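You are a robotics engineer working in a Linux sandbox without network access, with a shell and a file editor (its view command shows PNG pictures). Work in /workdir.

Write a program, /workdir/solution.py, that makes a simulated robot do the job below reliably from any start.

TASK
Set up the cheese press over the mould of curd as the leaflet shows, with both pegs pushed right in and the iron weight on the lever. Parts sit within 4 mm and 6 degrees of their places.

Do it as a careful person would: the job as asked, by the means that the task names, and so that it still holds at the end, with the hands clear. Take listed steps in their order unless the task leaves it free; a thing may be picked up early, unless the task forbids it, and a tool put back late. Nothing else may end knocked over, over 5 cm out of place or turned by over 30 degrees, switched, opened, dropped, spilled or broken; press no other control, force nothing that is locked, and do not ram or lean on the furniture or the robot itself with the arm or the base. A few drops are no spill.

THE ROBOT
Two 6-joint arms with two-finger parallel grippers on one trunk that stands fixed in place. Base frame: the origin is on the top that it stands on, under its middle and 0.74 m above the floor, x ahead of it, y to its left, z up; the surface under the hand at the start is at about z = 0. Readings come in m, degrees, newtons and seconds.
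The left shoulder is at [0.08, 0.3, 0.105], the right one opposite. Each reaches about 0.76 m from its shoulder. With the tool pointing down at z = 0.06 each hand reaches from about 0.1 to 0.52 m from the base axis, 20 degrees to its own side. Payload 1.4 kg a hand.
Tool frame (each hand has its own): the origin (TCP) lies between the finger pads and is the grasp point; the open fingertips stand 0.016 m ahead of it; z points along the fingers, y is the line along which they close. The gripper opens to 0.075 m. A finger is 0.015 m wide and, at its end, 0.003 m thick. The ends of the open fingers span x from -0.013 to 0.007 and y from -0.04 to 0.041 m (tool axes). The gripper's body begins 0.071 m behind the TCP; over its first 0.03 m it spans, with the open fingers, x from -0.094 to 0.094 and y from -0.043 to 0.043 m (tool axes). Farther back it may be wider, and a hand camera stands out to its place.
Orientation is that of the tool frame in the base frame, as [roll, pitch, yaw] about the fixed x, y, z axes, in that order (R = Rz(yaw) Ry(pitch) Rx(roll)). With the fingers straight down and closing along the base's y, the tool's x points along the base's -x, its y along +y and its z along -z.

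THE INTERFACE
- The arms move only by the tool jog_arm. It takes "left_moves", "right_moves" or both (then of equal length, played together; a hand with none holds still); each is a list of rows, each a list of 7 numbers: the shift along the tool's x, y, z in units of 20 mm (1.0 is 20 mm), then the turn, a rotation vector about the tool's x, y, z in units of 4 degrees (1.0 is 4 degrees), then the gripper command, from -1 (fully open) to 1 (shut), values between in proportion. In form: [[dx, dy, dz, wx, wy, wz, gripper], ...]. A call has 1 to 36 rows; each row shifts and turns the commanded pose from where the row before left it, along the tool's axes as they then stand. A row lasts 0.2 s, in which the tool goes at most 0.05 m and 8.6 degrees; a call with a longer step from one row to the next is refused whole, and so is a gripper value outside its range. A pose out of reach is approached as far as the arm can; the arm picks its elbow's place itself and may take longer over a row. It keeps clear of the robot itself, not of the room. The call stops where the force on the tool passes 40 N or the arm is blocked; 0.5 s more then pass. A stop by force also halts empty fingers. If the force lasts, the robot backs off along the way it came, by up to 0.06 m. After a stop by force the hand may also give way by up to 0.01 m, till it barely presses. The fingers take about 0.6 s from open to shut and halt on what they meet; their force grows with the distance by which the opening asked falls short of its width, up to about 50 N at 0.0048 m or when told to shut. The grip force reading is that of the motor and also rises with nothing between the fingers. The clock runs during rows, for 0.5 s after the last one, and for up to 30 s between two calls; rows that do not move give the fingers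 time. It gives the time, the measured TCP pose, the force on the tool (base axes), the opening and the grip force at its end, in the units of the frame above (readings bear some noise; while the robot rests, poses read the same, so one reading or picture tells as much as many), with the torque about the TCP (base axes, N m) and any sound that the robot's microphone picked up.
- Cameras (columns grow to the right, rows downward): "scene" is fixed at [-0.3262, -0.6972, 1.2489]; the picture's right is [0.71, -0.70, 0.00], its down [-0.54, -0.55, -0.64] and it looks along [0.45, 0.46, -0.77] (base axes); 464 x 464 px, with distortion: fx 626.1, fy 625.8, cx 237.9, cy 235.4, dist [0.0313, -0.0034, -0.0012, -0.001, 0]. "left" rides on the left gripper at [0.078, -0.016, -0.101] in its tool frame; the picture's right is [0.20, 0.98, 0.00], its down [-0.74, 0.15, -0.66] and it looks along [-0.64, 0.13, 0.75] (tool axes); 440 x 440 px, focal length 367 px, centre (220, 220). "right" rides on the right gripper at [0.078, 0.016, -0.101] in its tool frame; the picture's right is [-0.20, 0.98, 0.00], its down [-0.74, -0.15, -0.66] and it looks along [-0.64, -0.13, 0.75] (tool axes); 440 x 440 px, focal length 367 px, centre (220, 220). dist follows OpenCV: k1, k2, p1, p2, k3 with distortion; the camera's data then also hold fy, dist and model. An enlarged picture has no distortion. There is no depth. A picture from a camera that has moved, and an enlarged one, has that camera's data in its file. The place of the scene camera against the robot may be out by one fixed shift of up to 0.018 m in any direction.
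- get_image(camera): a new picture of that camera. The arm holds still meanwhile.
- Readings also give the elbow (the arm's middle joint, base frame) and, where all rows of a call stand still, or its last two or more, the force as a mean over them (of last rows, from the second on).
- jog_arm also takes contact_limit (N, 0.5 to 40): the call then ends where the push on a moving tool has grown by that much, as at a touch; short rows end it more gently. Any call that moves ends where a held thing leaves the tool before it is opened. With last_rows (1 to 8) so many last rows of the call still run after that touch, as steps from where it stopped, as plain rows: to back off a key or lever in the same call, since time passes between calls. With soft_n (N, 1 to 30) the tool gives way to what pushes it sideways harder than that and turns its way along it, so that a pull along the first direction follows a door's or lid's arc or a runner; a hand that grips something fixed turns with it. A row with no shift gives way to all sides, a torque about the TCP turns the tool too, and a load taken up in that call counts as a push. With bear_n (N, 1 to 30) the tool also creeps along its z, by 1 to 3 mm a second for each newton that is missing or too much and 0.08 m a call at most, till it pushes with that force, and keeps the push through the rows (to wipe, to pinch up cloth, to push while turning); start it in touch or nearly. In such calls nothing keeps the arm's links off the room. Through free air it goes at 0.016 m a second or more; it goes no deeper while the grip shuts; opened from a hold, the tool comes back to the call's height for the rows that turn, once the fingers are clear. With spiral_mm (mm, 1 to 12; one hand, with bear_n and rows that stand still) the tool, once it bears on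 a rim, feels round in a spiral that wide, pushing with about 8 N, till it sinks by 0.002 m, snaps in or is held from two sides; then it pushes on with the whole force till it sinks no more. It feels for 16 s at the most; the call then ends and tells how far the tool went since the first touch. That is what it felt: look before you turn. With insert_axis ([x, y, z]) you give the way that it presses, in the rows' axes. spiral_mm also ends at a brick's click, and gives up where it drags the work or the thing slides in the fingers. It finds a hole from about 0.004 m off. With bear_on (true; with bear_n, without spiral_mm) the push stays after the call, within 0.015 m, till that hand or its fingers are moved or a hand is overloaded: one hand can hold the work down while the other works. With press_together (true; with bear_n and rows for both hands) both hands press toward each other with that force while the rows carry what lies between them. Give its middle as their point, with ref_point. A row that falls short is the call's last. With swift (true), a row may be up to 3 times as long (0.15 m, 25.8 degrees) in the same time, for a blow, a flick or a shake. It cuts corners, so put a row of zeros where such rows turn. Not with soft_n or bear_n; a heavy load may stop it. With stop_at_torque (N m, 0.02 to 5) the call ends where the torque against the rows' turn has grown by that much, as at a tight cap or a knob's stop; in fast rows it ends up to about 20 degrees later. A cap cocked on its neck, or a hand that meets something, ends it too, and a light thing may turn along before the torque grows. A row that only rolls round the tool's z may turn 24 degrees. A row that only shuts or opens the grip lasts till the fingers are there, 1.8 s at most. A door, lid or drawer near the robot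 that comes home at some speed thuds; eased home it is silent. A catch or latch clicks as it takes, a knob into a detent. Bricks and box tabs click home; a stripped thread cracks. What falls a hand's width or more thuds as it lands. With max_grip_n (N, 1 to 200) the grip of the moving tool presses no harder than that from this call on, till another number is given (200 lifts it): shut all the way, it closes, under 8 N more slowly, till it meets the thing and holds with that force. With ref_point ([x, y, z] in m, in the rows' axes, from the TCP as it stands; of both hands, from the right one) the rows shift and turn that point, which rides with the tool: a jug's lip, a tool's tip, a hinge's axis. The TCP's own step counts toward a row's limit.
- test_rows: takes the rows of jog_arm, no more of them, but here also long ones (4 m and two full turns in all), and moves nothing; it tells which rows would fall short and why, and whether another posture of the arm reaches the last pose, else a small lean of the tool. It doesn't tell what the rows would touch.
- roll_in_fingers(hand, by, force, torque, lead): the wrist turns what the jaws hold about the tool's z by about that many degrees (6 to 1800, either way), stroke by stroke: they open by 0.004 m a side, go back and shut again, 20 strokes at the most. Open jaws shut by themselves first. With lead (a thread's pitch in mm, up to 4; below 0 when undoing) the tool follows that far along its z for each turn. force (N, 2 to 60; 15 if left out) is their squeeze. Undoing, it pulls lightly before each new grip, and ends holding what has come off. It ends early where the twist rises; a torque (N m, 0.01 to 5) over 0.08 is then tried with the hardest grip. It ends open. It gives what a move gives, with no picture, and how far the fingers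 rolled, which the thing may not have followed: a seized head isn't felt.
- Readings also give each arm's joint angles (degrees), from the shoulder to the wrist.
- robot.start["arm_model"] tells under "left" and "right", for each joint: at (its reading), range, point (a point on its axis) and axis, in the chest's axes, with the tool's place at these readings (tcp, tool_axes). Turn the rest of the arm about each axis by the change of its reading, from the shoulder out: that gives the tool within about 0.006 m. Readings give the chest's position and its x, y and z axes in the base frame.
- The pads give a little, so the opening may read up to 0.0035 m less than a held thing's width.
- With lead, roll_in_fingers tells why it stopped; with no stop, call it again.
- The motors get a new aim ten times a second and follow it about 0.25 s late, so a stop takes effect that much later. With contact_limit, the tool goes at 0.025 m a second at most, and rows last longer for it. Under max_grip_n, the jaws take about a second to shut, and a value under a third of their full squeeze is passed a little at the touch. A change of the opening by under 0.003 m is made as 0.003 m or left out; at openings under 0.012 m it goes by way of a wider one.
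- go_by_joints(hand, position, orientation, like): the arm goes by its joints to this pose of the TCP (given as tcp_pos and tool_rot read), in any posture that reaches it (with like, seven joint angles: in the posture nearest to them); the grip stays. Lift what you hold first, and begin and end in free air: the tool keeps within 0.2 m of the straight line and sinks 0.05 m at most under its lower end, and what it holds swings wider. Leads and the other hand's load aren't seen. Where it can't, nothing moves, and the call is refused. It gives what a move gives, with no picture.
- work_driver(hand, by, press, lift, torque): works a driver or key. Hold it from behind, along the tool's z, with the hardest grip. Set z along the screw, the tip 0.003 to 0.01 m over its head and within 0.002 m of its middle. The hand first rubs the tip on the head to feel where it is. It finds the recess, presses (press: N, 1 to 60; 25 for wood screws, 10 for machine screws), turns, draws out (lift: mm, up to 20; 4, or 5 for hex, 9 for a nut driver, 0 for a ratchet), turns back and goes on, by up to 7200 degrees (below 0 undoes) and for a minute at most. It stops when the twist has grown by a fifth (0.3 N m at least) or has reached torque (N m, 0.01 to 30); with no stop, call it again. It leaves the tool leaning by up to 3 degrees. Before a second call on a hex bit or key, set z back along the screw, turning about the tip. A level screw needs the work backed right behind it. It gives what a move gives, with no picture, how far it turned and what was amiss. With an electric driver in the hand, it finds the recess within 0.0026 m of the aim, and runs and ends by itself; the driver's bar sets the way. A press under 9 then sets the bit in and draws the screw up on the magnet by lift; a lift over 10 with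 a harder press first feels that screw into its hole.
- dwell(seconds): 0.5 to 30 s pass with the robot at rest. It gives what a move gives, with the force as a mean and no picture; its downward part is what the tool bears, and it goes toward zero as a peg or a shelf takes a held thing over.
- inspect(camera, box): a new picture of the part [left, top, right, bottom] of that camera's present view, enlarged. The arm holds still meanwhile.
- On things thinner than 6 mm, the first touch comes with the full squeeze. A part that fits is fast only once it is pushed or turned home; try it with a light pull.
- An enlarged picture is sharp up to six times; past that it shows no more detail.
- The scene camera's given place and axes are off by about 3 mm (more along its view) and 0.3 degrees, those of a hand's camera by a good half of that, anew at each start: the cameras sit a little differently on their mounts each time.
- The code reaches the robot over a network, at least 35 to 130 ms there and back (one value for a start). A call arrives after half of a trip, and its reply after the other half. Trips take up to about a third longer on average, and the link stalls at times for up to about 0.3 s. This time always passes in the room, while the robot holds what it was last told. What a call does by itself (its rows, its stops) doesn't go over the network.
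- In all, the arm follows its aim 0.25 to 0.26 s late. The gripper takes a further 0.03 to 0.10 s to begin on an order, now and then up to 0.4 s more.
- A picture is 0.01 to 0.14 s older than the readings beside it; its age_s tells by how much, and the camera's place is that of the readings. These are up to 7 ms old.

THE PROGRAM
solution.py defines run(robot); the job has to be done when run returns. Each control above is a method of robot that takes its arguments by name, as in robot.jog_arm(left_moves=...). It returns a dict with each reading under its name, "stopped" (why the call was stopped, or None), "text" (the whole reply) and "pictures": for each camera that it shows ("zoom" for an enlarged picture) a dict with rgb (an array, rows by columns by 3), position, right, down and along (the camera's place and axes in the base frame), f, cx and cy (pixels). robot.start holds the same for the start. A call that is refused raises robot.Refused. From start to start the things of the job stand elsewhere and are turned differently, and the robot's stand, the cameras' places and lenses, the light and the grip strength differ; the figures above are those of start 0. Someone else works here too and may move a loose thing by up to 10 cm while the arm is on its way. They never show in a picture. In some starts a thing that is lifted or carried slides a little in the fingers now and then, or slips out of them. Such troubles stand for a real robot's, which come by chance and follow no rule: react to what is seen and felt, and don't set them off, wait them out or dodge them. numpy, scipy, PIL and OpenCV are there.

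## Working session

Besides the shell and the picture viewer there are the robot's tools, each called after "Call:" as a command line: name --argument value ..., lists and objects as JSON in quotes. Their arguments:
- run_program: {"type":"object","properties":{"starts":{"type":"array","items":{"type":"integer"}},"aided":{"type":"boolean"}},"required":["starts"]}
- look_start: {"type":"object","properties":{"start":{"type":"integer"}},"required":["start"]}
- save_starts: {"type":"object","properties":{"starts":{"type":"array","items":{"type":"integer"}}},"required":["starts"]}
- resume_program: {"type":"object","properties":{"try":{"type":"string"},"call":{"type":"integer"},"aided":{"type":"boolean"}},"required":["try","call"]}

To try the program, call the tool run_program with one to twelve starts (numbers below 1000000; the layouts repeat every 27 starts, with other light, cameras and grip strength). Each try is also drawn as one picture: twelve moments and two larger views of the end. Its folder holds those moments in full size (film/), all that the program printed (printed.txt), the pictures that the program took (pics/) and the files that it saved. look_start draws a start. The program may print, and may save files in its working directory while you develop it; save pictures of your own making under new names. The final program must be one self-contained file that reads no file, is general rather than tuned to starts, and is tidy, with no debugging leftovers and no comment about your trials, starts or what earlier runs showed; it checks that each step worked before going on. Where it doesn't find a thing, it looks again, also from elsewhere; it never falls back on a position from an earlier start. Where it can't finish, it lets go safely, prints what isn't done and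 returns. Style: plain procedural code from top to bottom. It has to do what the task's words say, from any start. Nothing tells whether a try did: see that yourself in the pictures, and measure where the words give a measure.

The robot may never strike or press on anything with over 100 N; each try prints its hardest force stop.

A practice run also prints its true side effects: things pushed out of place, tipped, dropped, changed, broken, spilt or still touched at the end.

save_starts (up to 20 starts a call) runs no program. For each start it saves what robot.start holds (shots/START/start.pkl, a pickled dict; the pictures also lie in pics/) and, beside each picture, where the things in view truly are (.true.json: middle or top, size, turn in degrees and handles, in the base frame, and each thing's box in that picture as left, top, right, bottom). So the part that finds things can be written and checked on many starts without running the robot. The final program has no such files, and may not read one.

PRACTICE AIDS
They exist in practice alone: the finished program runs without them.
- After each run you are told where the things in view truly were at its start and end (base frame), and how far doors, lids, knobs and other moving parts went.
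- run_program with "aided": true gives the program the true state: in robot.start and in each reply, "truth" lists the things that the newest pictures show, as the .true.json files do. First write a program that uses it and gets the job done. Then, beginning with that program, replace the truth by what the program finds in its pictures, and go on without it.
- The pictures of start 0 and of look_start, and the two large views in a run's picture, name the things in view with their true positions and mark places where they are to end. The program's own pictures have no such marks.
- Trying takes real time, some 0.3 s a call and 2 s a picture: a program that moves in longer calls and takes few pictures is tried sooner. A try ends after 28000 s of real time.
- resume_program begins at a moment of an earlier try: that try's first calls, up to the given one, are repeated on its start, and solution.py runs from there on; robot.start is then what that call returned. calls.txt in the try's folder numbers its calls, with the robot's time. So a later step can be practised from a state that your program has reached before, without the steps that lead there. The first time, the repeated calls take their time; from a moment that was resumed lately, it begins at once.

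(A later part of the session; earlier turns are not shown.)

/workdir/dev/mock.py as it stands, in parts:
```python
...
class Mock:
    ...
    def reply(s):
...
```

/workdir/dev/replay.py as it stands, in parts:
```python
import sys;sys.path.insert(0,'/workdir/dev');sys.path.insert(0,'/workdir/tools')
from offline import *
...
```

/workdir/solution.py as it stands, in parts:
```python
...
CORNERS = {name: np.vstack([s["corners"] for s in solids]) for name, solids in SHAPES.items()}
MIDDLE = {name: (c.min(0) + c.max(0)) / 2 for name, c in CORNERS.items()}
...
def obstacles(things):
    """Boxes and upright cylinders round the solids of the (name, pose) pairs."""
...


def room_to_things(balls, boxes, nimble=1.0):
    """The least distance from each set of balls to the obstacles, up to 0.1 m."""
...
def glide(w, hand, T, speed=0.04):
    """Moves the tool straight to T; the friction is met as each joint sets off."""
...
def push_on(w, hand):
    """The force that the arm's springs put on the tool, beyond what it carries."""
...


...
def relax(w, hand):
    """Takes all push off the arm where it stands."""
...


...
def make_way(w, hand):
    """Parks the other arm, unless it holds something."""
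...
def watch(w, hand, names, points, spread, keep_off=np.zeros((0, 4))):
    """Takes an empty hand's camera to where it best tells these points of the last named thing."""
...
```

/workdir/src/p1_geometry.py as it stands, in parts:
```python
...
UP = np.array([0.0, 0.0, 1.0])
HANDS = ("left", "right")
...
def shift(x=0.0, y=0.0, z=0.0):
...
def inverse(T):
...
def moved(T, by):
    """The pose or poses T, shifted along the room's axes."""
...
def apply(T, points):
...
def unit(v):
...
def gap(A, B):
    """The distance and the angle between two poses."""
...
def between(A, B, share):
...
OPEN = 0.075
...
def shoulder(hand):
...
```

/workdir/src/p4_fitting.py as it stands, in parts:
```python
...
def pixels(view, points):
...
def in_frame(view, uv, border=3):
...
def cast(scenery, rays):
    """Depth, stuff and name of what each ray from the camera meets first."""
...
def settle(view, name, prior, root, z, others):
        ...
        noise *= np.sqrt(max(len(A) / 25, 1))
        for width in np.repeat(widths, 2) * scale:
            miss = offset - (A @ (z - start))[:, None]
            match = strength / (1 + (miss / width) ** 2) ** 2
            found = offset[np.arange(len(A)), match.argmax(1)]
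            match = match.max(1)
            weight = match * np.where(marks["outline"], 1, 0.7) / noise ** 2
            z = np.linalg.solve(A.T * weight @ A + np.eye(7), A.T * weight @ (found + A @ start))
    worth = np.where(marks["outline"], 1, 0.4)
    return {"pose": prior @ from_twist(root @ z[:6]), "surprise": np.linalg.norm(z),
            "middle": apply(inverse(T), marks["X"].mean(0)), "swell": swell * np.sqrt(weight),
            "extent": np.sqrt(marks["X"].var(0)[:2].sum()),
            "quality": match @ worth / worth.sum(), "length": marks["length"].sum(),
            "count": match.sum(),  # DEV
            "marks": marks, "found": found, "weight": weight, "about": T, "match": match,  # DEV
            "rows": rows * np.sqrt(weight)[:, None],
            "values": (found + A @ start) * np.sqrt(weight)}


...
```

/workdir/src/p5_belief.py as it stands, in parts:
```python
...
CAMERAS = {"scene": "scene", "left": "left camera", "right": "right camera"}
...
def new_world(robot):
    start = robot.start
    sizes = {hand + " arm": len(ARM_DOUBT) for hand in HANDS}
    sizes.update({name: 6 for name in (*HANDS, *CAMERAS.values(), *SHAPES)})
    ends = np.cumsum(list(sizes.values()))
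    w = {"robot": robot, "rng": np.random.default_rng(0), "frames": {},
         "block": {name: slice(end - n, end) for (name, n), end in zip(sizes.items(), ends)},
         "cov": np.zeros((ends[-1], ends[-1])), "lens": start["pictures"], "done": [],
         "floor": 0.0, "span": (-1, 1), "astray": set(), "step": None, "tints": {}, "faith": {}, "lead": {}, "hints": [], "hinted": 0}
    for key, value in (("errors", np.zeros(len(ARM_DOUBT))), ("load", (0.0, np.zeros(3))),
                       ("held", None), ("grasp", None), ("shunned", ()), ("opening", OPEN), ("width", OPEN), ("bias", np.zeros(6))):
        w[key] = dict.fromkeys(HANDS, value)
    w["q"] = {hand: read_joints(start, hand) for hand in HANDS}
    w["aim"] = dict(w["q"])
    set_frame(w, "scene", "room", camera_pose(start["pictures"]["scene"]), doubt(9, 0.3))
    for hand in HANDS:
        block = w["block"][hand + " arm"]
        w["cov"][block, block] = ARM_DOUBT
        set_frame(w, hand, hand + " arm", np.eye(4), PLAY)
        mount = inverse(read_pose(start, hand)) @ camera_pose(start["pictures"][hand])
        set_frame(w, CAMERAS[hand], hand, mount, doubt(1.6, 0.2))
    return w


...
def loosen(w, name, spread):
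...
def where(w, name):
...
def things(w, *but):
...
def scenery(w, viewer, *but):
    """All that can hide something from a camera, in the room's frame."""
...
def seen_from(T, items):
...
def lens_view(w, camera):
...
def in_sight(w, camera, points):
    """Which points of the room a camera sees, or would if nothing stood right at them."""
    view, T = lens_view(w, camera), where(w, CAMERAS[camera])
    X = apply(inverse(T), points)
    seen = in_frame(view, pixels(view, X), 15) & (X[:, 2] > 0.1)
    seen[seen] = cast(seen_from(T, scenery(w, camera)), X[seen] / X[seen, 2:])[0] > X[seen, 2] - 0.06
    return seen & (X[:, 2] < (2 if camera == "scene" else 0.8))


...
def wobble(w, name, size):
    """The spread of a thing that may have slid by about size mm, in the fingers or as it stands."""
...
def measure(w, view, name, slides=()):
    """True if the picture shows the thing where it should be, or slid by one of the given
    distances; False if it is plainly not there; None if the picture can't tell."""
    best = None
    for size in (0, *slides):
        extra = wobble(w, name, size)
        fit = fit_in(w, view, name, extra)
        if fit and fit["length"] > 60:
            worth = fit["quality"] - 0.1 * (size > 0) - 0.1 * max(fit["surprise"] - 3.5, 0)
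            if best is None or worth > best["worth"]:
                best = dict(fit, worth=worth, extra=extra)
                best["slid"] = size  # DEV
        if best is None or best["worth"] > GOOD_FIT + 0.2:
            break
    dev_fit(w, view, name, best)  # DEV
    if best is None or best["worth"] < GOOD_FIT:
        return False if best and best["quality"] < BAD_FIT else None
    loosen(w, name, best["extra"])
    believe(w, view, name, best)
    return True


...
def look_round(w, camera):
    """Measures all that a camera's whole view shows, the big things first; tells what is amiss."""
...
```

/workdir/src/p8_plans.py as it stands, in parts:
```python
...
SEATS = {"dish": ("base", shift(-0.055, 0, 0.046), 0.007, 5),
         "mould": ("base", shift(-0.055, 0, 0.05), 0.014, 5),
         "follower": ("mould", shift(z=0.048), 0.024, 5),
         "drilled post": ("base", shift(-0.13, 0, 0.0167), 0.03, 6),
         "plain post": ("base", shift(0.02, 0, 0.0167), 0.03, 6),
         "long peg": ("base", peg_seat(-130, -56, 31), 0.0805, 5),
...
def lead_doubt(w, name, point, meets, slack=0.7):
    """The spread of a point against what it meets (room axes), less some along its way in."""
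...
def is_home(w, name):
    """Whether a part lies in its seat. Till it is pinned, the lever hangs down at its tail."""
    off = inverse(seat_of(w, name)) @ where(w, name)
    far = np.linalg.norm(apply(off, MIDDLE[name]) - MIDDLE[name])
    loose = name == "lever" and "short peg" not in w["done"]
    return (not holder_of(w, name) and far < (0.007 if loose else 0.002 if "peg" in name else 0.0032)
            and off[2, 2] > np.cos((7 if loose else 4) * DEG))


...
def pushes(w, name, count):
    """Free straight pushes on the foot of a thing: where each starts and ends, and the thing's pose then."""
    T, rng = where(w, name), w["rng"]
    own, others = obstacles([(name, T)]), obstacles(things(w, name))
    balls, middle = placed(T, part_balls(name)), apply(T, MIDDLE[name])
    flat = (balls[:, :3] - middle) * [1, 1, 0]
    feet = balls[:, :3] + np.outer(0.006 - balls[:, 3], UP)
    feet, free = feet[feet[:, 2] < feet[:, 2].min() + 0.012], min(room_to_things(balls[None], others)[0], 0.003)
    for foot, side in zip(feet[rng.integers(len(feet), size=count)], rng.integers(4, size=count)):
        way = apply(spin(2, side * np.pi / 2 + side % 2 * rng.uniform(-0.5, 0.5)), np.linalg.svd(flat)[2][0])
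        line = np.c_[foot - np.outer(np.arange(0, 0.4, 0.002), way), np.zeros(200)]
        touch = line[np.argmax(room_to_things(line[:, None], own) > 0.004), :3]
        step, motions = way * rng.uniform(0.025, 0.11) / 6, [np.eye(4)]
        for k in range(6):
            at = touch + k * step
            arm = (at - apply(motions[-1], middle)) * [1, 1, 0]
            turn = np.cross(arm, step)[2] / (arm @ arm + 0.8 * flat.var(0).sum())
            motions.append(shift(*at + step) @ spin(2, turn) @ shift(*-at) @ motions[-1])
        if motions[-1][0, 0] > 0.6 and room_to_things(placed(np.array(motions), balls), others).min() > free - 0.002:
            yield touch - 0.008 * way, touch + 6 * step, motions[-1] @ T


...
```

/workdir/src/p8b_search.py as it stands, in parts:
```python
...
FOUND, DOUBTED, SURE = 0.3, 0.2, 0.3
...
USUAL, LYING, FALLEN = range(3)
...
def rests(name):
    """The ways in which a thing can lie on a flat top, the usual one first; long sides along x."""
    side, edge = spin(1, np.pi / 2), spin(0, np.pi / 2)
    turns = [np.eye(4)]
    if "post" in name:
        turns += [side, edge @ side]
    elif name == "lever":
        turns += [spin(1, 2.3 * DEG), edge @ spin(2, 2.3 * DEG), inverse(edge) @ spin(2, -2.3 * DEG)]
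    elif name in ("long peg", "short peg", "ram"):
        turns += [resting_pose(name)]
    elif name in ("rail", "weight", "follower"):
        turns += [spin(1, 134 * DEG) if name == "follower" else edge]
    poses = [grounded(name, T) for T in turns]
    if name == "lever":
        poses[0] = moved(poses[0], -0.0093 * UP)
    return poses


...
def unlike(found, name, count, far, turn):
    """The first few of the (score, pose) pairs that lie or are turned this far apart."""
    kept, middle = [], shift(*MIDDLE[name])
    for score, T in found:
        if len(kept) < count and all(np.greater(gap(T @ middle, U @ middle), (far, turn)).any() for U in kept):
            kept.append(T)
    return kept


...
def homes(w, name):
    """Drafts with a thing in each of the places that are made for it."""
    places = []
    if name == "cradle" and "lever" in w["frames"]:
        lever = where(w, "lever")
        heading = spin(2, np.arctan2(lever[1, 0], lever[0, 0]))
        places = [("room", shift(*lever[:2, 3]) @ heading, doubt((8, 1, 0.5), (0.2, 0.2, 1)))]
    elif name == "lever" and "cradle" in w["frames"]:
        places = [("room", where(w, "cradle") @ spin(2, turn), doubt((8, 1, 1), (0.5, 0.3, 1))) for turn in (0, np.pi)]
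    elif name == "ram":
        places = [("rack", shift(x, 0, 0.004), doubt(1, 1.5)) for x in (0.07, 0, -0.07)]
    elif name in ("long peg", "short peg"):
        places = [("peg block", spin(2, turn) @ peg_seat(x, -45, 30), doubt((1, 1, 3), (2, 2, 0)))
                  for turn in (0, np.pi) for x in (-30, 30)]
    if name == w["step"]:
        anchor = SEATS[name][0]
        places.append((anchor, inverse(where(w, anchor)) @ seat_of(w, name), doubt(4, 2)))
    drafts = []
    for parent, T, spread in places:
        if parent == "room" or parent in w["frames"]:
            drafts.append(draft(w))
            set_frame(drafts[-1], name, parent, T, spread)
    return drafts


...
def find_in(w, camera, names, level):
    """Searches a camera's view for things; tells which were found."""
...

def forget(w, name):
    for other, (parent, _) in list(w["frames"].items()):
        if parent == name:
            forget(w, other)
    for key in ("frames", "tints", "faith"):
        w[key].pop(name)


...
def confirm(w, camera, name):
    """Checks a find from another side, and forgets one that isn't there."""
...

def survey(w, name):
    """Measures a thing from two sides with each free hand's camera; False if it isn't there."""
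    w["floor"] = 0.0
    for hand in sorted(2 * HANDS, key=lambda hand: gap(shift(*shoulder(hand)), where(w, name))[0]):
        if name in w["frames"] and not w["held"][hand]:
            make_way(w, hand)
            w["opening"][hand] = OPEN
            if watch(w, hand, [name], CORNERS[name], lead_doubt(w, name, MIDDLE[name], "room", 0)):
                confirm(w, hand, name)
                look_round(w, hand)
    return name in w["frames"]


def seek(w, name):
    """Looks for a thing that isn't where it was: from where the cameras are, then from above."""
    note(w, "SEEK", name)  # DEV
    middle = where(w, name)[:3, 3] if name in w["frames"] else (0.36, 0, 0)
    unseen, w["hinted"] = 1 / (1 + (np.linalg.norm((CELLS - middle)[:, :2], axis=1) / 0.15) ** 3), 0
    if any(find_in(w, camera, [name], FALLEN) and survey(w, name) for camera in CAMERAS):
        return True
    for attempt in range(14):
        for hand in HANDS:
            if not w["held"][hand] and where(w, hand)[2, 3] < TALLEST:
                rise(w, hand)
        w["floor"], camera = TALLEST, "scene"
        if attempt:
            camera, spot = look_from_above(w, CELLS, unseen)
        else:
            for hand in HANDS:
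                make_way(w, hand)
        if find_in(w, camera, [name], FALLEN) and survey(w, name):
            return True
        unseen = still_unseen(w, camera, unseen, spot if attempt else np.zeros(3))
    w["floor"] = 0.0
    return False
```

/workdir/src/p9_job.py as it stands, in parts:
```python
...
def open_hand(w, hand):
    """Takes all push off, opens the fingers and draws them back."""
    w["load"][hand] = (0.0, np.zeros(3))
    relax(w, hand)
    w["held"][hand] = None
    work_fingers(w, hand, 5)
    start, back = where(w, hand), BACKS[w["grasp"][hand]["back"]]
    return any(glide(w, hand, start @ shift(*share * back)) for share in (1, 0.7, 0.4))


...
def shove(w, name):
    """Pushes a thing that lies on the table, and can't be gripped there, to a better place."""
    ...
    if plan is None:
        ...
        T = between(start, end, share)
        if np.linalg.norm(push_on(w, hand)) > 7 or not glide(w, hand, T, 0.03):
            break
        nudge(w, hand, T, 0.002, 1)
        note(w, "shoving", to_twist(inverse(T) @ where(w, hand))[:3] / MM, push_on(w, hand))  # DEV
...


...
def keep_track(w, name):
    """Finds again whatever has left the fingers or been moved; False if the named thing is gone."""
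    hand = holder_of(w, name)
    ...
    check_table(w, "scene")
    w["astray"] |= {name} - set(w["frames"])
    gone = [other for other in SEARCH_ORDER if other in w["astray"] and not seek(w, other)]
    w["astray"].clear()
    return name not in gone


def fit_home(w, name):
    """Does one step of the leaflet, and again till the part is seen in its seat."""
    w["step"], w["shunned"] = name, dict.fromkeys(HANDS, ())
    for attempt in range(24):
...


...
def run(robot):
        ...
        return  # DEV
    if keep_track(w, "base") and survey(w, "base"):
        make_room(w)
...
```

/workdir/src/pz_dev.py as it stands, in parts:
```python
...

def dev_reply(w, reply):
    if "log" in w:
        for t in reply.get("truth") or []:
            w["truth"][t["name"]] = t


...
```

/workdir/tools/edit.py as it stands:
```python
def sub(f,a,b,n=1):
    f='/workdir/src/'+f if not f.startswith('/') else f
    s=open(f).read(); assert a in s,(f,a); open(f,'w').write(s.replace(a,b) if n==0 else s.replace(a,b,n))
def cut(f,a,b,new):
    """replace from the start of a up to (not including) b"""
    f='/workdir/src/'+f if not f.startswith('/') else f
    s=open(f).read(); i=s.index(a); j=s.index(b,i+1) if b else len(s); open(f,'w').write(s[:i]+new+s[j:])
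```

```bash
cd /workdir; cat > /tmp/e1.py <<'EOF'
import sys; sys.path.insert(0,'/workdir/tools')
from edit import sub,cut
sub('p4_fitting.py','''    worth = np.where(marks["outline"], 1, 0.4)
    return {"pose"''','''    worth = np.where(marks["outline"], 1, 0.4)
    due = marks["normal"].T * worth * marks["length"]
    by_direction = np.linalg.solve(due @ marks["normal"] + 15 * np.eye(2), due * match @ marks["normal"] + 9 * np.eye(2))
    return {"pose"''')
sub('p4_fitting.py','''            "quality": match @ worth / worth.sum(), "length": marks["length"].sum(),
''','''            "quality": match @ worth / worth.sum(), "length": marks["length"].sum(),
            "weakest": np.linalg.eigvals(by_direction).real.min(),
''')
sub('p5_belief.py','''            worth = fit["quality"] - 0.1 * (size > 0)''','''            fit["quality"] = min(fit["quality"], 1.6 * fit["weakest"])
            worth = fit["quality"] - 0.1 * (size > 0)''')
sub('p5_belief.py','''    """Which points of the room a camera sees, or would if nothing stood right at them."""
    view, T = lens_view(w, camera), where(w, CAMERAS[camera])
    X = apply(inverse(T), points)
    seen = in_frame(view, pixels(view, X), 15) & (X[:, 2] > 0.1)
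    seen[seen] = cast(seen_from(T, scenery(w, camera)), X[seen] / X[seen, 2:])[0] > X[seen, 2] - 0.06
''','''    """Which points of the room a camera sees, or would if they didn't lie in a thing."""
    view, T = lens_view(w, camera), where(w, CAMERAS[camera])
    X = apply(inverse(T), points)
    seen = in_frame(view, pixels(view, X), 15) & (X[:, 2] > 0.1)
    inside = room_to_things(np.c_[points, 0 * X[:, 0]][seen, None], obstacles(things(w))) < 0.003
    depth = cast(seen_from(T, scenery(w, camera)), X[seen] / X[seen, 2:])[0]
    seen[seen] = depth > X[seen, 2] - np.where(inside, 0.06, 0.015)
''')
sub('p8_plans.py','''Till it is pinned, the lever hangs down at its tail."""''','''The lever has play at its pin and rests on the ram."""''')
sub('p8_plans.py','''loose = name == "lever" and "short peg" not in w["done"]''','''loose = name == "lever"''')
sub('p8b_search.py','''    elif name in ("rail", "weight", "follower"):''','''    elif name in ("rail", "weight", "follower", "mould"):''')
sub('p8b_search.py','''    if name == w["step"]:
        anchor''','''    if name == w["step"] and SEATS[name][0] in w["frames"]:
        anchor''')
sub('p8b_search.py','''def forget(w, name):
    for other''','''def forget(w, name):
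    """Drops a thing that isn't where it was thought to be, unless it is a part of what is built."""
    if w["done"] and name in w["done"] + ["base"]:
        return
    for other''')
sub('p8b_search.py','''    for score, T in found:
        if len(kept)''','''    for _, T in found:
        if len(kept)''')
sub('p8b_search.py','''def survey(w, name):
    """Measures a thing from two sides with each free hand's camera; False if it isn't there."""
    w["floor"] = 0.0
    for hand in sorted(2 * HANDS, key=lambda hand: gap(shift(*shoulder(hand)), where(w, name))[0]):
        if name in w["frames"] and not w["held"][hand]:
            make_way(w, hand)
            w["opening"][hand] = OPEN
            if watch(w, hand, [name], CORNERS[name], lead_doubt(w, name, MIDDLE[name], "room", 0)):
                confirm(w, hand, name)
                look_round(w, hand)
    return name in w["frames"]
''','''def survey(w, name, looks):
    """Measures a thing with the free hands' cameras from so many sides, or more till it is sure
    to be there; False if it isn't."""
    w["floor"] = 0.0
    for hand in sorted(2 * HANDS, key=lambda hand: gap(shift(*shoulder(hand)), where(w, name))[0]):
        if name in w["frames"] and not w["held"][hand] and (looks > 0 or w["faith"][name] < SURE):
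            make_way(w, hand)
            w["opening"][hand] = OPEN
            if watch(w, hand, [name], CORNERS[name], lead_doubt(w, name, MIDDLE[name], "room", 0)):
                confirm(w, hand, name)
                look_round(w, hand)
                looks -= 1
    if 0 <= w["faith"].get(name, -1) < 0.8 * SURE:
        forget(w, name)
    return w["faith"].get(name, 0) >= 0.8 * SURE
''')
sub('p8b_search.py','''and survey(w, name) for camera''','''and survey(w, name, 2) for camera''')
sub('p8b_search.py','''and survey(w, name):
            return True''','''and survey(w, name, 2):
            return True''')
sub('p9_job.py','''    if keep_track(w, "base") and survey(w, "base"):''','''    if keep_track(w, "base") and (survey(w, "base", 4) or seek(w, "base")):''')
sub('p9_job.py','''False if the named thing is gone."""''','''False if the named thing or the base is gone."""''')
sub('p9_job.py','''    w["astray"] |= {name} - set(w["frames"])
''','''    w["astray"] |= {name, "base"} - set(w["frames"])
''')
sub('p9_job.py','''    return name not in gone
''','''    return name not in gone and "base" not in gone
''')
sub('p9_job.py','''        if np.linalg.norm(push_on(w, hand)) > 7 or not glide(w, hand, T, 0.03):
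            break
''','''        if np.linalg.norm(push_on(w, hand)) > 7 or not glide(w, hand, T, 0.03):
            break
''')
sub('p9_job.py','''    relax(w, hand)
    glide(w, hand, moved(where(w, hand), 0.01 * unit((start - end)[:3, 3]) + 0.05 * UP))
    w["frames"][name] = ("room", after)
    w["astray"].add(name)
''','''    way = (end - start)[:3, 3]
    done = np.clip(1 - gap(where(w, hand), end)[0] / np.linalg.norm(way), 0, 1)
    if np.linalg.norm(push_on(w, hand)) > 5:
        w["barred"].append(unit(way))
    relax(w, hand)
    glide(w, hand, moved(where(w, hand), 0.05 * UP - 0.01 * unit(way)))
    w["frames"][name] = ("room", between(where(w, name), after, done))
    loosen(w, name, wobble(w, name, 10))
    w["faith"][name] = 0.5 * SURE
    if not survey(w, name, 1):
        w["astray"].add(name)
''')
sub('p9_job.py','''    w["step"], w["shunned"] = name, dict.fromkeys(HANDS, ())''','''    w["step"], w["shunned"], w["barred"] = name, dict.fromkeys(HANDS, ()), []''')
sub('p8_plans.py','''        line = np.c_[foot''','''        if any(way @ barred > 0.8 for barred in w["barred"]):
            continue
        line = np.c_[foot''')
sub('p5_belief.py','''"hints": [], "hinted": 0}''','''"hints": [], "hinted": 0,
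         "barred": []}''')
sub('pz_dev.py','''def dev_reply(w, reply):
    if "log" in w:
''','''def dev_reply(w, reply):
    if reply.get("clock", 0) > 2900:
        raise RuntimeError("dev time cap")
    if "log" in w:
''')
EOF
python3 /tmp/e1.py; grep -n "ndimage" src/*.py; sed -i '/^from scipy import ndimage/d' src/p1_geometry.py; head -20 src/p1_geometry.py; python3 tools/build.py dev; python3 tools/lint.py solution.py
```

```text
src/p1_geometry.py:5:from scipy import ndimage
import itertools

import cv2
import numpy as np
from scipy.spatial.transform import Rotation

MM = 0.001
DEG = np.pi / 180
UP = np.array([0.0, 0.0, 1.0])
HANDS = ("left", "right")
OTHER = {"left": "right", "right": "left"}


# ---------------------------------------------------------------- poses

def pose(turn=np.eye(3), place=(0, 0, 0)):
    T = np.eye(4)
    T[:3, :3], T[:3, 3] = turn, place
    return T

unused local dev_record T
unused: ['dev_place', 'run']
```

```bash
cd /workdir; cat src/p7_grasps.py
```

```text
# ---------------------------------------------------------------- choosing grasps

NEWTONS = {"base": 8.5, "dish": 1.0, "mould": 2.5, "follower": 0.5, "drilled post": 1.2,
           "plain post": 1.2, "long peg": 0.1, "rail": 0.8, "ram": 0.2, "lever": 0.7,
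           "short peg": 0.1, "weight": 4.5}
BACKS = np.array([(length * np.sin(a * DEG), 0, -length * np.cos(a * DEG)) for a, length in
                  ((0, 0.07), (35, 0.07), (-35, 0.07), (70, 0.07), (-70, 0.07), (0, 0.04), (35, 0.04))])


def symmetries(name):
    count = 24 if name in ROUND else {"ram": 4, "lever": 1, "base": 1}.get(name, 2)
    turns = spin(2, np.arange(count) * 2 * np.pi / count)
    if name in ("rail", "ram", "weight"):
        return np.vstack([turns, turns @ shift(z=2 * MIDDLE[name][2]) @ spin(0, np.pi)])
    return turns


def resting_pose(name):
    """How a thing lies when it is set down on the table."""
    if "peg" in name:
        tilt = (93.7 if name == "long peg" else 90) * DEG
        return shift(z=0.0089) @ spin(1, tilt) @ shift(z=0.003)
    if "post" in name or name == "ram":
        return shift(z=CORNERS[name][:, 0].max()) @ spin(1, np.pi / 2)
    return spin(1, 2.3 * DEG) @ shift(z=-0.0055) if name == "lever" else np.eye(4)


def pinch_places(name):
    """Rows of (point, closing axis, width, how far ahead of the TCP, merit), in mm."""
    if name in ("dish", "mould"):
        return [((0, 50.2, 12), 1, 4, 9, 1)] if name == "dish" else [((0, 40.1, 62), 1, 4, 7, 1)]
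    if name == "base":
        return [((20, y, 39), 1, 44, 16, 1) for y in (-34, 34)]
    if name == "follower":
        return [((0, 0, 27), 1, 29.4, 7, 1), ((0, 29, 7), 2, 13.9, 8, 0.3)]
    if name == "weight":
        return [((0, 0, 17), 1, 50, 3, 1), ((0, 0, 22), 1, 50, 3, 0.9)]
    if name == "ram":
        return [((0, 0, z), 1, 18, ahead, merit)
                for z, ahead, merit in ((70, 3, 1), (43, 7, 0.8), (43, 12, 0.7), (72, 12, 0.7))]
    if "peg" in name:
        shaft = [((0, 0, z), 1, 8, 8, 0.4) for z in ((25, 55) if name == "long peg" else (22,))]
        return [((0, 0, z), 1, 17.8, ahead, merit)
                for z, ahead, merit in ((-13, 5, 1), (-13, 10.5, 0.95), (-18, 8, 0.7), (-18, 12, 0.6))] + shaft
    if "post" in name:
        body = [(z, (29.3, 35.5), merit) for z, merit in ((60, 0.7), (95, 1), (130, 1))]
        neck = [(z, (23.7, 29.8), merit) for z, merit in ((172, 0.9), (195, 0.8))]
        return [((0, 0, z), axis, widths[axis], 4, merit)
                for z, widths, merit in body + neck for axis in (0, 1)]
    if name == "rail":
        return ([((x, 0, 8), 1, 48, 11, merit) for x, merit in ((0, 1), (25, 0.9), (50, 0.7), (88, 0.4))]
                + [((x, y, 7.9), 2, 15.7, 0, merit) for x, y, merit in ((36, 0, 0.9), (36, 12, 0.8))])
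    return [((x, 0, 22.2), axis, (0, 12, 21.7)[axis], 6, 1 - abs(x - 15) / 200)
            for x in (-95, -60, -25, 0, 25, 55, 85) for axis in (1, 2)]


def grasp_table(name):
    """The tool poses in the thing's frame that pinch it and touch it nowhere else."""
    rows = []
    for point, axis, width, ahead, merit in pinch_places(name):
        closing, across = np.eye(3)[axis], np.eye(3)[(axis + 1) % 3]
        for angle, sign in itertools.product(np.arange(36) * 10 * DEG, (1, -1)):
            if sign < 0 and name not in ("base", "dish", "mould", "lever", "rail") and axis < 2:
                continue
            G = axes(spin(axis, angle)[:3, :3] @ across, sign * closing, np.array(point) * MM)
            if name == "base" and G[2, 2] > -0.98:
                continue
            rows.append((G @ shift(min(3, 8.5 - ahead / 2) * MM, 0, -ahead * MM), width * MM, merit))
    G, width, merit = (np.array(column) for column in zip(*rows))
    opening = np.minimum(width + (0.036 if "post" in name else 0.024), OPEN)
    boxes = obstacles([(name, np.eye(4))])

    def clearance(T, gaps):
        return room_to_things(placed(T, np.array([closing_balls("left", g, g) for g in gaps])), boxes, NIMBLE)

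    good = clearance(G, opening) > 0.006
    if name not in ("dish", "mould"):
        good &= clearance(G, width + 0.008) > 0
    backs = np.array([np.min([clearance(G @ shift(*share * back), opening)
                              for share in (0.08, 0.2, 0.4, 0.6, 0.8, 1)], 0) > 0.006 for back in BACKS]).T
    good &= backs.any(1)
    table = {hand: np.array([closing_balls(hand, *gaps) for gaps in zip(opening[good], width[good])])
             for hand in HANDS}
    return dict(table, G=G[good], width=width[good], opening=opening[good], merit=merit[good],
                backs=backs[good])


GRASPS = {name: grasp_table(name) for name in NEWTONS}


def reach_score(w, hand, tools):
    """1 where the joints are well within their range, 0 or less where they are not."""
    q = reading_for(w, hand, tools, 1)
    stretch = np.nan_to_num(q[..., 2] - LOW[2] - 8 * DEG) / 2
    score = np.minimum((np.minimum(joint_room(q), stretch) - DEG) / (10 * DEG), 1)
    for posture in w["shunned"][hand]:
        score = np.where(abs(q - posture).max(-1) < 0.25, np.minimum(score, 0.3) / 4, score)
    return score


def all_told(*scores):
    """One score for several that all have to be good."""
    scores = np.array(np.broadcast_arrays(*scores))
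    worth = 1 / (1 + (1 / np.clip(scores, 1e-6, 1) - 1).sum(0))
    return np.where(scores.min(0) > 0, worth, 0)


def rate(w, hand, name, stations, rows, ends=1):
    """Scores grasps that pass through the stations, and finds the way back that is free
    at the first station or two."""
    table = GRASPS[name]
    space = dict(space_for(w, hand, name, alone=True), nimble=NIMBLE)

    def lowest(score, stations):
        for T in stations:
            live = np.flatnonzero(score > 0)
            score[live] = np.minimum(score[live], reach_score(w, hand, T[live]))
        for T in stations:
            live = np.flatnonzero(score > 0)
            if len(live):
                free = room(dict(space, balls=table[hand][rows[live]]), reading_for(w, hand, T[live], 1))
                score[live] = np.minimum(score[live], (free - 0.002) / 0.016)
        return score

    score = lowest(np.ones(len(rows)), stations)
    ways = np.full((len(BACKS), len(rows)), -1.0)
    for k, back in enumerate(BACKS):
        wanted = (score > 0) & table["backs"][rows, k] & (ways.max(0) < 0.85 * score)
        away = [T @ shift(*share * back) for T in stations[:ends] for share in (0.5, 1)]
        ways[k] = lowest(np.where(wanted, score, -1), away) * (1 - 0.06 * k)
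    return ways.max(0), ways.argmax(0)


def swept(w, hand, name, rows, stations):
    """For each grasp, the balls of the arm and the hand at all of the stations."""
    return np.concatenate([np.concatenate([arm_balls(links(hand, reading_for(w, hand, T, 1))),
                                           placed(T, GRASPS[name][hand][rows])], -2)
                           for T in stations], -2)


def with_backs(tools, back):
    return [moved(tools, share * np.einsum("nij,nj->ni", tools[:, :3, :3], BACKS[back]))
            for share in (0, 0.5, 1)]


def ratings(w, hand, name, poses, held=None, ends=1, company=None):
    """For each grasp, or the one held, that takes a thing through these poses: the best score,
    its symmetry and its way back. It has to leave room for one of the postures in company."""
    S = symmetries(name)
    G, rows = (held["G"], held["row"]) if held else (GRASPS[name]["G"], np.arange(len(GRASPS[name]["G"])))
    stations, all_rows = [(T @ S[:, None] @ G).reshape(-1, 4, 4) for T in poses], np.tile(rows, len(S))
    score, back = rate(w, hand, name, stations, all_rows, ends)
    live = np.flatnonzero(score > 0)
    if company is not None and len(live):
        balls = swept(w, hand, name, all_rows[live], [stations[0][live], stations[-1][live]])
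        fits = [np.minimum(other["value"], room_between(balls, other["balls"]) / 0.025 - 0.4)
                for other in company]
        score[live] = np.minimum(score[live], np.max(fits + [np.zeros(len(live))], 0))
    comfort = -abs(np.nan_to_num(joints_for(hand, stations[0]), nan=9) - PARK)[:, 4:].sum(1)
    best = np.where(score > 0, score + 0.05 * comfort, -9).reshape(len(S), -1).argmax(0)
    chosen = best * len(rows) + np.arange(len(rows))
    return {"score": score[chosen], "turn": S[best], "back": back[chosen], "G": G, "row": rows}


def chosen_grasp(hand, rating, k):
    return {"hand": hand, "G": rating["turn"][k] @ rating["G"][k], "row": rating["row"][k],
            "back": rating["back"][k]}


def sliding_grasps(w, name, start, goal, hands=HANDS, count=24):
    """Grasps that move a thing from one place to a near one without lifting it; the best first."""
    grasps = []
    for hand in hands:
        rating = ratings(w, hand, name, [start, goal, between(start, goal, 0.5)], None, 2)
        order, values = shortlist(w, name, rating, count)
        grasps += [dict(chosen_grasp(hand, rating, k), value=value) for k, value in zip(order, values)]
    return sorted(grasps, key=lambda grasp: -grasp["value"])


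def strain(name, T, G):
    """The twist of a thing's weight about the line of the pads, as a share of what they bear."""
    tools = T @ G
    lever = (T[..., :3, :] @ np.r_[MIDDLE[name], 1]) - tools[..., :3, 3]
    return NEWTONS[name] * abs((np.cross(lever, UP) * tools[..., :3, 1]).sum(-1)) / 0.15


def stations_for(w, name, in_air, count=1500):
    """Free poses for a thing: in the air between the arms, or on the table."""
    rng = w["rng"]
    if in_air:
        T = np.tile(np.eye(4), (count, 1, 1))
        T[:, :3, :3] = Rotation.random(len(T), random_state=rng).as_matrix()
        T = moved(T @ shift(*-MIDDLE[name]), rng.uniform((0.22, -0.25, 0.14), (0.58, 0.25, 0.42), (len(T), 3)))
    else:
        rest = resting_pose(name)
        T = spin(2, rng.uniform(0, 2 * np.pi, count)) @ moved(rest, -apply(rest, MIDDLE[name]) * [1, 1, 0])
        T = moved(T, rng.uniform((0.1, -0.55, 0), (0.6, 0.55, 0), (len(T), 3)))
    boxes, robot = obstacles(things(w, name)), np.vstack([TRUNK_BALLS, *map(stand_balls, HANDS)])
    free = []
    for some in np.array_split(T, count // 200):
        balls = placed(some, part_balls(name))
        inside = np.minimum(balls[..., 1] - w["span"][0], w["span"][1] - balls[..., 1]) + 0.02
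        floor = (balls[..., 2] - balls[..., 3] if in_air else inside).min(1)
        free += [np.minimum.reduce([room_to_things(balls, boxes), room_between(balls, robot) + 0.01, floor])]
    return T[np.concatenate(free) > (0.05 if in_air else 0.018)]


def shortlist(w, name, rating, count):
    value = rating["score"] * GRASPS[name]["merit"][rating["row"]]
    order = np.argsort(-value * w["rng"].uniform(0.4, 1, len(value)))[:count]
    return order[value[order] > 0], value[order][value[order] > 0]


def best_station(w, name, giver, first, taker, last, in_air):
    """The best pose and pair of grasps for passing a thing on, or None."""
    table, rng, S = GRASPS[name], w["rng"], symmetries(name)
    stations = stations_for(w, name, in_air)
    choices = []
    for hand, rating, turns, count in ((giver, first, S if name in ROUND else S[:1], 40), (taker, last, S, 110)):
        order, value = shortlist(w, name, rating, 40)
        if not len(order) or not len(stations):
            return None
        i, j = np.divmod(rng.permutation(len(order) * len(turns)), len(turns))
        G, rows = turns[j] @ rating["G"][order[i]], rating["row"][order[i]]
        balls = placed(stations[0] @ G, table[hand][rows])
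        keep = np.flatnonzero(in_air | (((balls[..., 2] - balls[..., 3]) * NIMBLE).min(1) > 0.005))[:count]
        if not len(keep):
            return None
        value = all_told(reach_score(w, hand, stations[:, None] @ G[keep]), value[i[keep]])
        value *= np.clip(1.2 - strain(name, stations[:, None], G[keep]), 0, 1)
        choices.append((order[i[keep]], G[keep], rows[keep], value))
    (one, G1, rows1, values1), (_, G2, rows2, values2) = choices
    total = np.minimum(values1[:, :, None], values2[:, None]) * (1 + values1[:, :, None] * values2[:, None]) / 2
    if in_air:
        apart = room_between(placed(G1, table[giver][rows1])[:, None], placed(G2, table[taker][rows2]))
        total = np.minimum(total, apart / 0.02 - 0.3)
    total = (total * rng.uniform(0.7, 1, total.shape)).reshape(len(stations), -1)
    k = np.argsort(-total.max(1))[:150]
    a, b = np.divmod(total[k].argmax(1), len(G2))
    T, heights = stations[k], (0,) if in_air else (0, 0.03)
    tools = T @ G1[a], T @ G2[b]
    (score1, back1), (score2, back2) = (
        rate(w, hand, name, [moved(tool, height * UP) for height in heights], rows)
        for hand, tool, rows in zip((giver, taker), tools, (rows1[a], rows2[b])))
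    value = np.minimum(all_told(values1[k, a], values2[k, b]), all_told(score1, score2))
    if in_air:
        ways = [swept(w, hand, name, rows, with_backs(tool, back)) for hand, tool, rows, back
                in zip((giver, taker), tools, (rows1[a], rows2[b]), (back1, back2))]
        count = ways[0].shape[1] // 3
        free = np.minimum(room_between(ways[0][:, :count], ways[1]), room_between(ways[0], ways[1][:, :count]))
        value = all_told(value, free / 0.02 - 0.3)
    n = np.nan_to_num(value, nan=-1).argmax()
    if not value[n] > 0:
        return None
    return {"value": value[n], "first": one[a[n]], "station": T[n], "G": G1[a[n]],
            "in air": in_air, "back": back1[n],
            "next": {"hand": taker, "G": G2[b[n]], "row": rows2[b[n]], "back": back2[n]}}


def holder_of(w, name):
    parent, _ = w["frames"].get(name, (None, None))
    return parent if parent in HANDS else None


def first_grasps(w, name, way_out):
    """For each hand that could carry a thing: the rating of the grasps that pick it up."""
    holder = holder_of(w, name)
    if holder:
        return {holder: {"score": np.ones(1), "G": inverse(w["frames"][name][1])[None],
                         "row": np.array([w["grasp"][holder]["row"]])}}
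    return {hand: ratings(w, hand, name, way_out) for hand in HANDS if not w["held"][hand]}


def ways_to_pass(w, name, firsts, lasts):
    """Routes by way of one station."""
    routes = []
    for giver, taker, in_air in itertools.product(firsts, lasts, (False, True)):
        if not in_air or (giver != taker and not stays_upright(w, name)):
            route = best_station(w, name, giver, firsts[giver], taker, lasts[taker], in_air)
            routes += [dict(route, hand=giver)] if route else []
    return routes


def ways_to_pass_twice(w, name, firsts, lasts):
    """The first legs of routes by way of two stations."""
    G = GRASPS[name]["G"]
    every = {hand: {"score": np.ones(len(G)), "G": G, "row": np.arange(len(G))} for hand in lasts}
    routes = []
    for second in ways_to_pass(w, name, every, lasts) + ways_to_pass(w, name, every, lasts):
        middle = {"score": np.array([second["value"]]), "G": second["G"][None], "row": np.array([second["first"]])}
        routes += ways_to_pass(w, name, firsts, {second["hand"]: middle})
    return [dict(route, value=route["value"] / 2) for route in routes]


def plan_route(w, name, way_out, way_in, company):
    """How a thing gets from the poses of its way out to those of its way in: in one grasp, or by
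    way of stations. None if it can't."""
    holder, firsts = holder_of(w, name), first_grasps(w, name, way_out)
    lasts = {hand: ratings(w, hand, name, way_in, company=company[hand])
             for hand in HANDS if w["held"][hand] in (None, name)}
    routes = []
    for hand, first in firsts.items():
        last = ratings(w, hand, name, way_in, first, company=company[hand]) if holder else lasts[hand]
        value = all_told(first["score"], last["score"]) * GRASPS[name]["merit"][last["row"]]
        k = (value * w["rng"].uniform(0.97, 1, len(value))).argmax()
        routes.append({"value": value[k] * (4 if holder else 2), "hand": hand, "first": k,
                       "station": None, "G": last["turn"][k] @ last["G"][k], "back": last["back"][k]})
    if max(route["value"] for route in routes) < 0.6:
        routes += ways_to_pass(w, name, firsts, lasts)
    if max(route["value"] for route in routes) < 0.1:
        routes += ways_to_pass_twice(w, name, firsts, lasts)
    route = max(routes, key=lambda route: route["value"])
    if route["value"] <= 0:
        return None
    if not holder:
        route["pick"] = chosen_grasp(route["hand"], firsts[route["hand"]], route["first"])
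    return route


def routes_to_table(w, name, way_out, count=1500, height=0.0):
    """Routes that take a thing to a free place on the table in one grasp; the best first."""
    stations, routes = moved(stations_for(w, name, False, count)[:400], height * UP), {}
    for hand, first in first_grasps(w, name, way_out).items():
        for k, worth in zip(*shortlist(w, name, first, 12)):
            pick = chosen_grasp(hand, first, k) if "turn" in first else None
            S = symmetries(name)
            turns = S[w["rng"].integers(len(S), size=len(stations))]
            G = np.array([pick["G"]] * len(stations)) if pick else turns @ first["G"][k]
            tools = stations @ G
            score, back = rate(w, hand, name, [tools, moved(tools, 0.04 * UP)], first["row"][[k] * len(tools)])
            value = all_told(score, worth)
            for n in np.flatnonzero(score > 0):
                if value[n] > routes.get(n, {"value": 0})["value"]:
                    routes[n] = {"value": value[n], "pick": pick, "station": stations[n], "G": G[n],
                                 "in air": False, "back": back[n]}
    return sorted(routes.values(), key=lambda route: -route["value"])
```

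```bash
cd /workdir; cat > /tmp/e2.py <<'EOF'
import sys; sys.path.insert(0,'/workdir/tools')
from edit import sub,cut
sub('p8b_search.py','''    if 0 <= w["faith"].get(name, -1) < 0.8 * SURE:
        forget(w, name)
    return w["faith"].get(name, 0) >= 0.8 * SURE
''','''    return w["faith"].get(name, 0) > 0.8 * SURE


def find_anew(w, camera, name):
    """Searches a camera's view for a thing, and keeps the find only if other views bear it out."""
    if not find_in(w, camera, [name], FALLEN):
        return False
    sure = survey(w, name, 2)
    if not sure and name in w["frames"]:
        forget(w, name)
    return sure
''')
sub('p8b_search.py','''find_in(w, camera, [name], FALLEN) and survey(w, name, 2) for camera''','''find_anew(w, camera, name) for camera''')
sub('p8b_search.py','''        if find_in(w, camera, [name], FALLEN) and survey(w, name, 2):''','''        if find_anew(w, camera, name):''')
EOF
python3 /tmp/e2.py; python3 tools/build.py dev; python3 tools/lint.py solution.py; rm dev/DROP
cat tools/story.sh; cat tools/found.sh
```

```text
unused local dev_record T
unused: ['dev_place', 'run']
grep "[A-Z][A-Z][A-Z]" $1/log.txt | grep -v "TRUTH\|BAD\|weigh \|FOUND\|TOUR\|find \|SITE" | cut -c1-7,14-${2:-110}
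for d in runs/$1_*; do echo ${d#runs/} tours $(grep -c TOUR $d/log.txt) $(grep FOUND $d/log.txt | sed 's/.*FOUND//' | awk '/WRONG|MISSING| 0\.[012][0-9] ok|other/' | tr '\n' ';') $(grep FOUND $d/log.txt | tail -1 | cut -c1-13) $(grep POSTS $d/log.txt | cut -c13-); done
```

Call:
run_program --starts '[33,0,9,10,13,5]' --aided true

```text
start 33: the program ran to its end; ended at 1532 s after 1137 calls; force stops 0; side effects: none; picture: runs/025_start33/film.png
truly, at the start (base frame, m): cheese press base middle [0.222, -0.138, 0.027], turned -97.0 degrees; whey dish middle [0.152, 0.125, 0.009], turned -165.0 degrees; cheese mould middle [0.458, 0.085, 0.036], turned -98.0 degrees; round follower middle [0.233, 0.294, 0.019], turned -154.0 degrees; drilled post middle [0.578, -0.56, 0.119], turned -113.0 degrees; plain post middle [0.559, -0.298, 0.119], turned -85.0 degrees; guide rail middle [0.233, -0.599, 0.008], turned 153.0 degrees; square ram middle [0.458, -0.55, 0.047], turned -90.0 degrees; press lever middle [0.488, -0.15, 0.038], turned -90.0 degrees; iron weight middle [0.347, 0.18, 0.017], turned -166.0 degrees; long peg middle [0.332, -0.4, 0.03], turned -90.0 degrees; short peg middle [0.311, -0.46, 0.031], turned -90.0 degrees; leaflet middle [0.628, 0.201, 0.133], turned -91.0 degrees
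truly, at the end (base frame, m): cheese press base middle [0.377, -0.151, 0.027], turned -92.0 degrees; whey dish middle [0.379, -0.095, 0.055], turned 30.0 degrees; cheese mould middle [0.379, -0.095, 0.086], turned -123.0 degrees; round follower middle [0.378, -0.095, 0.117], turned 122.0 degrees; drilled post middle [0.382, -0.022, 0.137], turned -93.0 degrees; plain post middle [0.376, -0.171, 0.136], turned -93.0 degrees; guide rail middle [0.379, -0.097, 0.174], turned 87.0 degrees; square ram middle [0.379, -0.096, 0.179], turned -93.0 degrees; press lever middle [0.377, -0.155, 0.239], turned -93.0 degrees; iron weight middle [0.37, -0.294, 0.257], turned 131.0 degrees; long peg middle [0.356, -0.02, 0.031], turned -92.0 degrees; short peg middle [0.376, -0.023, 0.234], turned 87.0 degrees
The press is set up.

start 0: the program ran to its end; ended at 1486 s after 1096 calls; force stops 0; side effects: none; picture: runs/025_start0/film.png
truly, at the start (base frame, m): cheese press base middle [0.175, 0.005, 0.027], turned 93.0 degrees; whey dish middle [0.356, 0.131, 0.009], turned -147.0 degrees; cheese mould middle [0.456, 0.338, 0.036], turned -144.0 degrees; round follower middle [0.239, 0.465, 0.019], turned 89.0 degrees; plain post middle [0.618, -0.163, 0.119], turned -82.0 degrees; guide rail middle [0.239, -0.422, 0.008], turned 85.0 degrees; square ram middle [0.458, -0.35, 0.047], turned -90.0 degrees; press lever middle [0.488, 0.05, 0.038], turned -90.0 degrees; iron weight middle [0.189, 0.377, 0.017], turned 128.0 degrees; short peg middle [0.311, -0.26, 0.031], turned -90.0 degrees; leaflet middle [0.653, 0.373, 0.133], turned -96.0 degrees
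truly, at the end (base frame, m): cheese press base middle [0.23, -0.014, 0.027], turned 173.0 degrees; whey dish middle [0.283, -0.021, 0.055], turned -152.0 degrees; cheese mould middle [0.284, -0.021, 0.086], turned 169.0 degrees; round follower middle [0.284, -0.022, 0.117], turned -7.0 degrees; drilled post middle [0.359, -0.031, 0.137], turned -8.0 degrees; plain post middle [0.21, -0.011, 0.136], turned -8.0 degrees; guide rail middle [0.285, -0.021, 0.174], turned 172.0 degrees; square ram middle [0.285, -0.021, 0.179], turned -8.0 degrees; press lever middle [0.228, -0.013, 0.239], turned 172.0 degrees; iron weight middle [0.09, 0.006, 0.257], turned -28.0 degrees; short peg middle [0.359, -0.023, 0.234], turned 173.0 degrees
The press is set up.

start 9: the program ran to its end; ended at 1741 s after 1205 calls; force stops 0; side effects: none; picture: runs/025_start9/film.png
truly, at the start (base frame, m): cheese press base middle [0.247, -0.208, 0.027], turned -94.0 degrees; whey dish middle [0.289, 0.12, 0.009], turned -115.0 degrees; cheese mould middle [0.397, -0.042, 0.036], turned -24.0 degrees; round follower middle [0.385, 0.304, 0.019], turned -72.0 degrees; drilled post middle [0.658, -0.414, 0.119], turned -16.0 degrees; plain post middle [0.612, -0.571, 0.119], turned -12.0 degrees; guide rail middle [0.266, -0.602, 0.008], turned -174.0 degrees; square ram middle [0.458, -0.6, 0.047], turned -90.0 degrees; press lever middle [0.488, -0.2, 0.038], turned -90.0 degrees; iron weight middle [0.131, 0.158, 0.017], turned 9.0 degrees; long peg middle [0.332, -0.45, 0.03], turned -90.0 degrees; short peg middle [0.311, -0.51, 0.031], turned -90.0 degrees; leaflet middle [0.631, 0.08, 0.133], turned -89.0 degrees
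truly, at the end (base frame, m): cheese press base middle [0.288, -0.205, 0.027], turned -84.0 degrees; whey dish middle [0.281, -0.151, 0.055], turned 15.0 degrees; cheese mould middle [0.281, -0.153, 0.086], turned -47.0 degrees; round follower middle [0.28, -0.153, 0.117], turned -165.0 degrees; drilled post middle [0.273, -0.076, 0.136], turned 96.0 degrees; plain post middle [0.29, -0.225, 0.136], turned 97.0 degrees; guide rail middle [0.539, -0.056, 0.023], turned -87.0 degrees; square ram middle [0.458, -0.6, 0.047], turned -90.0 degrees; press lever middle [0.488, -0.199, 0.038], turned -90.0 degrees; iron weight middle [0.131, 0.158, 0.017], turned 9.0 degrees; long peg middle [0.247, -0.079, 0.031], turned -84.0 degrees; short peg middle [0.311, -0.51, 0.031], turned -90.0 degrees
Not done: rail, ram, lever, short peg, weight

start 10: the program ran to its end; ended at 1660 s after 1260 calls; force stops 0; side effects: none; picture: runs/025_start10/film.png
truly, at the start (base frame, m): cheese press base middle [0.313, -0.081, 0.027], turned -69.0 degrees; whey dish middle [0.3, 0.182, 0.009], turned -86.0 degrees; cheese mould middle [0.457, 0.192, 0.036], turned -126.0 degrees; round follower middle [0.18, 0.23, 0.019], turned -73.0 degrees; drilled post middle [0.415, -0.337, 0.119], turned -172.0 degrees; plain post middle [0.589, -0.251, 0.119], turned -93.0 degrees; guide rail middle [0.217, -0.613, 0.008], turned 147.0 degrees; square ram middle [0.458, -0.5, 0.047], turned -90.0 degrees; press lever middle [0.488, -0.1, 0.038], turned -90.0 degrees; iron weight middle [0.475, 0.308, 0.017], turned -149.0 degrees; long peg middle [0.332, -0.35, 0.03], turned -90.0 degrees; short peg middle [0.311, -0.41, 0.031], turned -90.0 degrees; leaflet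 middle [0.672, 0.103, 0.133], turned -89.0 degrees
truly, at the end (base frame, m): cheese press base middle [0.258, 0.01, 0.027], turned 17.0 degrees; cheese mould middle [0.205, -0.006, 0.086], turned -176.0 degrees; round follower middle [0.205, -0.007, 0.117], turned -160.0 degrees; drilled post middle [0.135, -0.028, 0.137], turned -163.0 degrees; plain post middle [0.277, 0.016, 0.136], turned 17.0 degrees; guide rail middle [0.206, -0.005, 0.174], turned 17.0 degrees; square ram middle [0.205, -0.005, 0.179], turned 17.0 degrees; press lever middle [0.262, 0.011, 0.239], turned 17.0 degrees; iron weight middle [0.394, 0.053, 0.257], turned 171.0 degrees; long peg middle [0.142, -0.054, 0.031], turned 18.0 degrees; short peg middle [0.138, -0.034, 0.234], turned -162.0 degrees
The press is set up.

start 13: the program ran to its end; ended at 1658 s after 1212 calls; force stops 0; side effects: none; picture: runs/025_start13/film.png
truly, at the start (base frame, m): cheese press base middle [0.378, 0.238, 0.027], turned -90.0 degrees; whey dish middle [0.204, 0.194, 0.009], turned 81.0 degrees; cheese mould middle [0.45, 0.541, 0.036], turned -116.0 degrees; round follower middle [0.087, 0.605, 0.019], turned -86.0 degrees; drilled post middle [0.606, 0.098, 0.119], turned 177.0 degrees; plain post middle [0.649, -0.134, 0.119], turned -93.0 degrees; guide rail middle [0.211, -0.139, 0.008], turned -87.0 degrees; square ram middle [0.458, -0.15, 0.047], turned -90.0 degrees; press lever middle [0.488, 0.25, 0.038], turned -90.0 degrees; iron weight middle [0.346, 0.506, 0.017], turned 159.0 degrees; long peg middle [0.332, 0.0, 0.03], turned -90.0 degrees; leaflet middle [0.651, 0.385, 0.133], turned -95.0 degrees; comb frame middle [0.403, -0.716, 0.056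], turned -90.0 degrees
truly, at the end (base frame, m): cheese press base middle [0.378, 0.238, 0.027], turned -90.0 degrees; whey dish middle [0.378, 0.295, 0.055], turned 76.0 degrees; cheese mould middle [0.377, 0.293, 0.086], turned -149.0 degrees; round follower middle [0.377, 0.292, 0.117], turned -172.0 degrees; drilled post middle [0.378, 0.368, 0.137], turned 90.0 degrees; plain post middle [0.378, 0.219, 0.136], turned -91.0 degrees; guide rail middle [0.378, 0.293, 0.174], turned 90.0 degrees; square ram middle [0.379, 0.294, 0.179], turned -90.0 degrees; press lever middle [0.378, 0.235, 0.239], turned -90.0 degrees; long peg middle [0.352, 0.369, 0.031], turned -91.0 degrees; short peg middle [0.372, 0.367, 0.234], turned -90.0 degrees; leaflet middle [0.651, 0.385, 0.133], turned -95.0 degrees
The press is set up.

start 5: the program ran to its end; ended at 1437 s after 569 calls; force stops 0; side effects: none; picture: runs/025_start5/film.png
truly, at the start (base frame, m): cheese press base middle [0.374, -0.11, 0.027], turned -86.0 degrees; whey dish middle [0.189, -0.016, 0.009], turned 162.0 degrees; cheese mould middle [0.464, 0.148, 0.036], turned 150.0 degrees; round follower middle [0.246, 0.149, 0.019], turned -151.0 degrees; drilled post middle [0.206, -0.195, 0.119], turned -152.0 degrees; plain post middle [0.272, -0.57, 0.119], turned 114.0 degrees; guide rail middle [0.247, -0.487, 0.008], turned 168.0 degrees; square ram middle [0.458, -0.5, 0.047], turned -90.0 degrees; press lever middle [0.488, -0.1, 0.038], turned -90.0 degrees; iron weight middle [0.321, 0.245, 0.017], turned 170.0 degrees; long peg middle [0.332, -0.35, 0.03], turned -90.0 degrees; short peg middle [0.311, -0.41, 0.031], turned -90.0 degrees; leaflet middle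 [0.667, 0.089, 0.133], turned -92.0 degrees
truly, at the end (base frame, m): cheese press base middle [0.374, -0.11, 0.027], turned -86.0 degrees; whey dish middle [0.37, -0.054, 0.055], turned -161.0 degrees; cheese mould middle [0.37, -0.056, 0.086], turned 120.0 degrees; round follower middle [0.37, -0.055, 0.117], turned -165.0 degrees; drilled post middle [0.366, 0.02, 0.136], turned -87.0 degrees; plain post middle [0.375, -0.13, 0.136], turned -86.0 degrees; guide rail middle [0.247, -0.487, 0.008], turned 168.0 degrees; square ram middle [0.458, -0.5, 0.047], turned -90.0 degrees; press lever middle [0.488, -0.1, 0.038], turned -90.0 degrees; long peg middle [0.274, -0.35, 0.027], turned -91.0 degrees; short peg middle [0.311, -0.41, 0.031], turned -90.0 degrees
Not done: long peg, rail, ram, lever, short peg, weight
```

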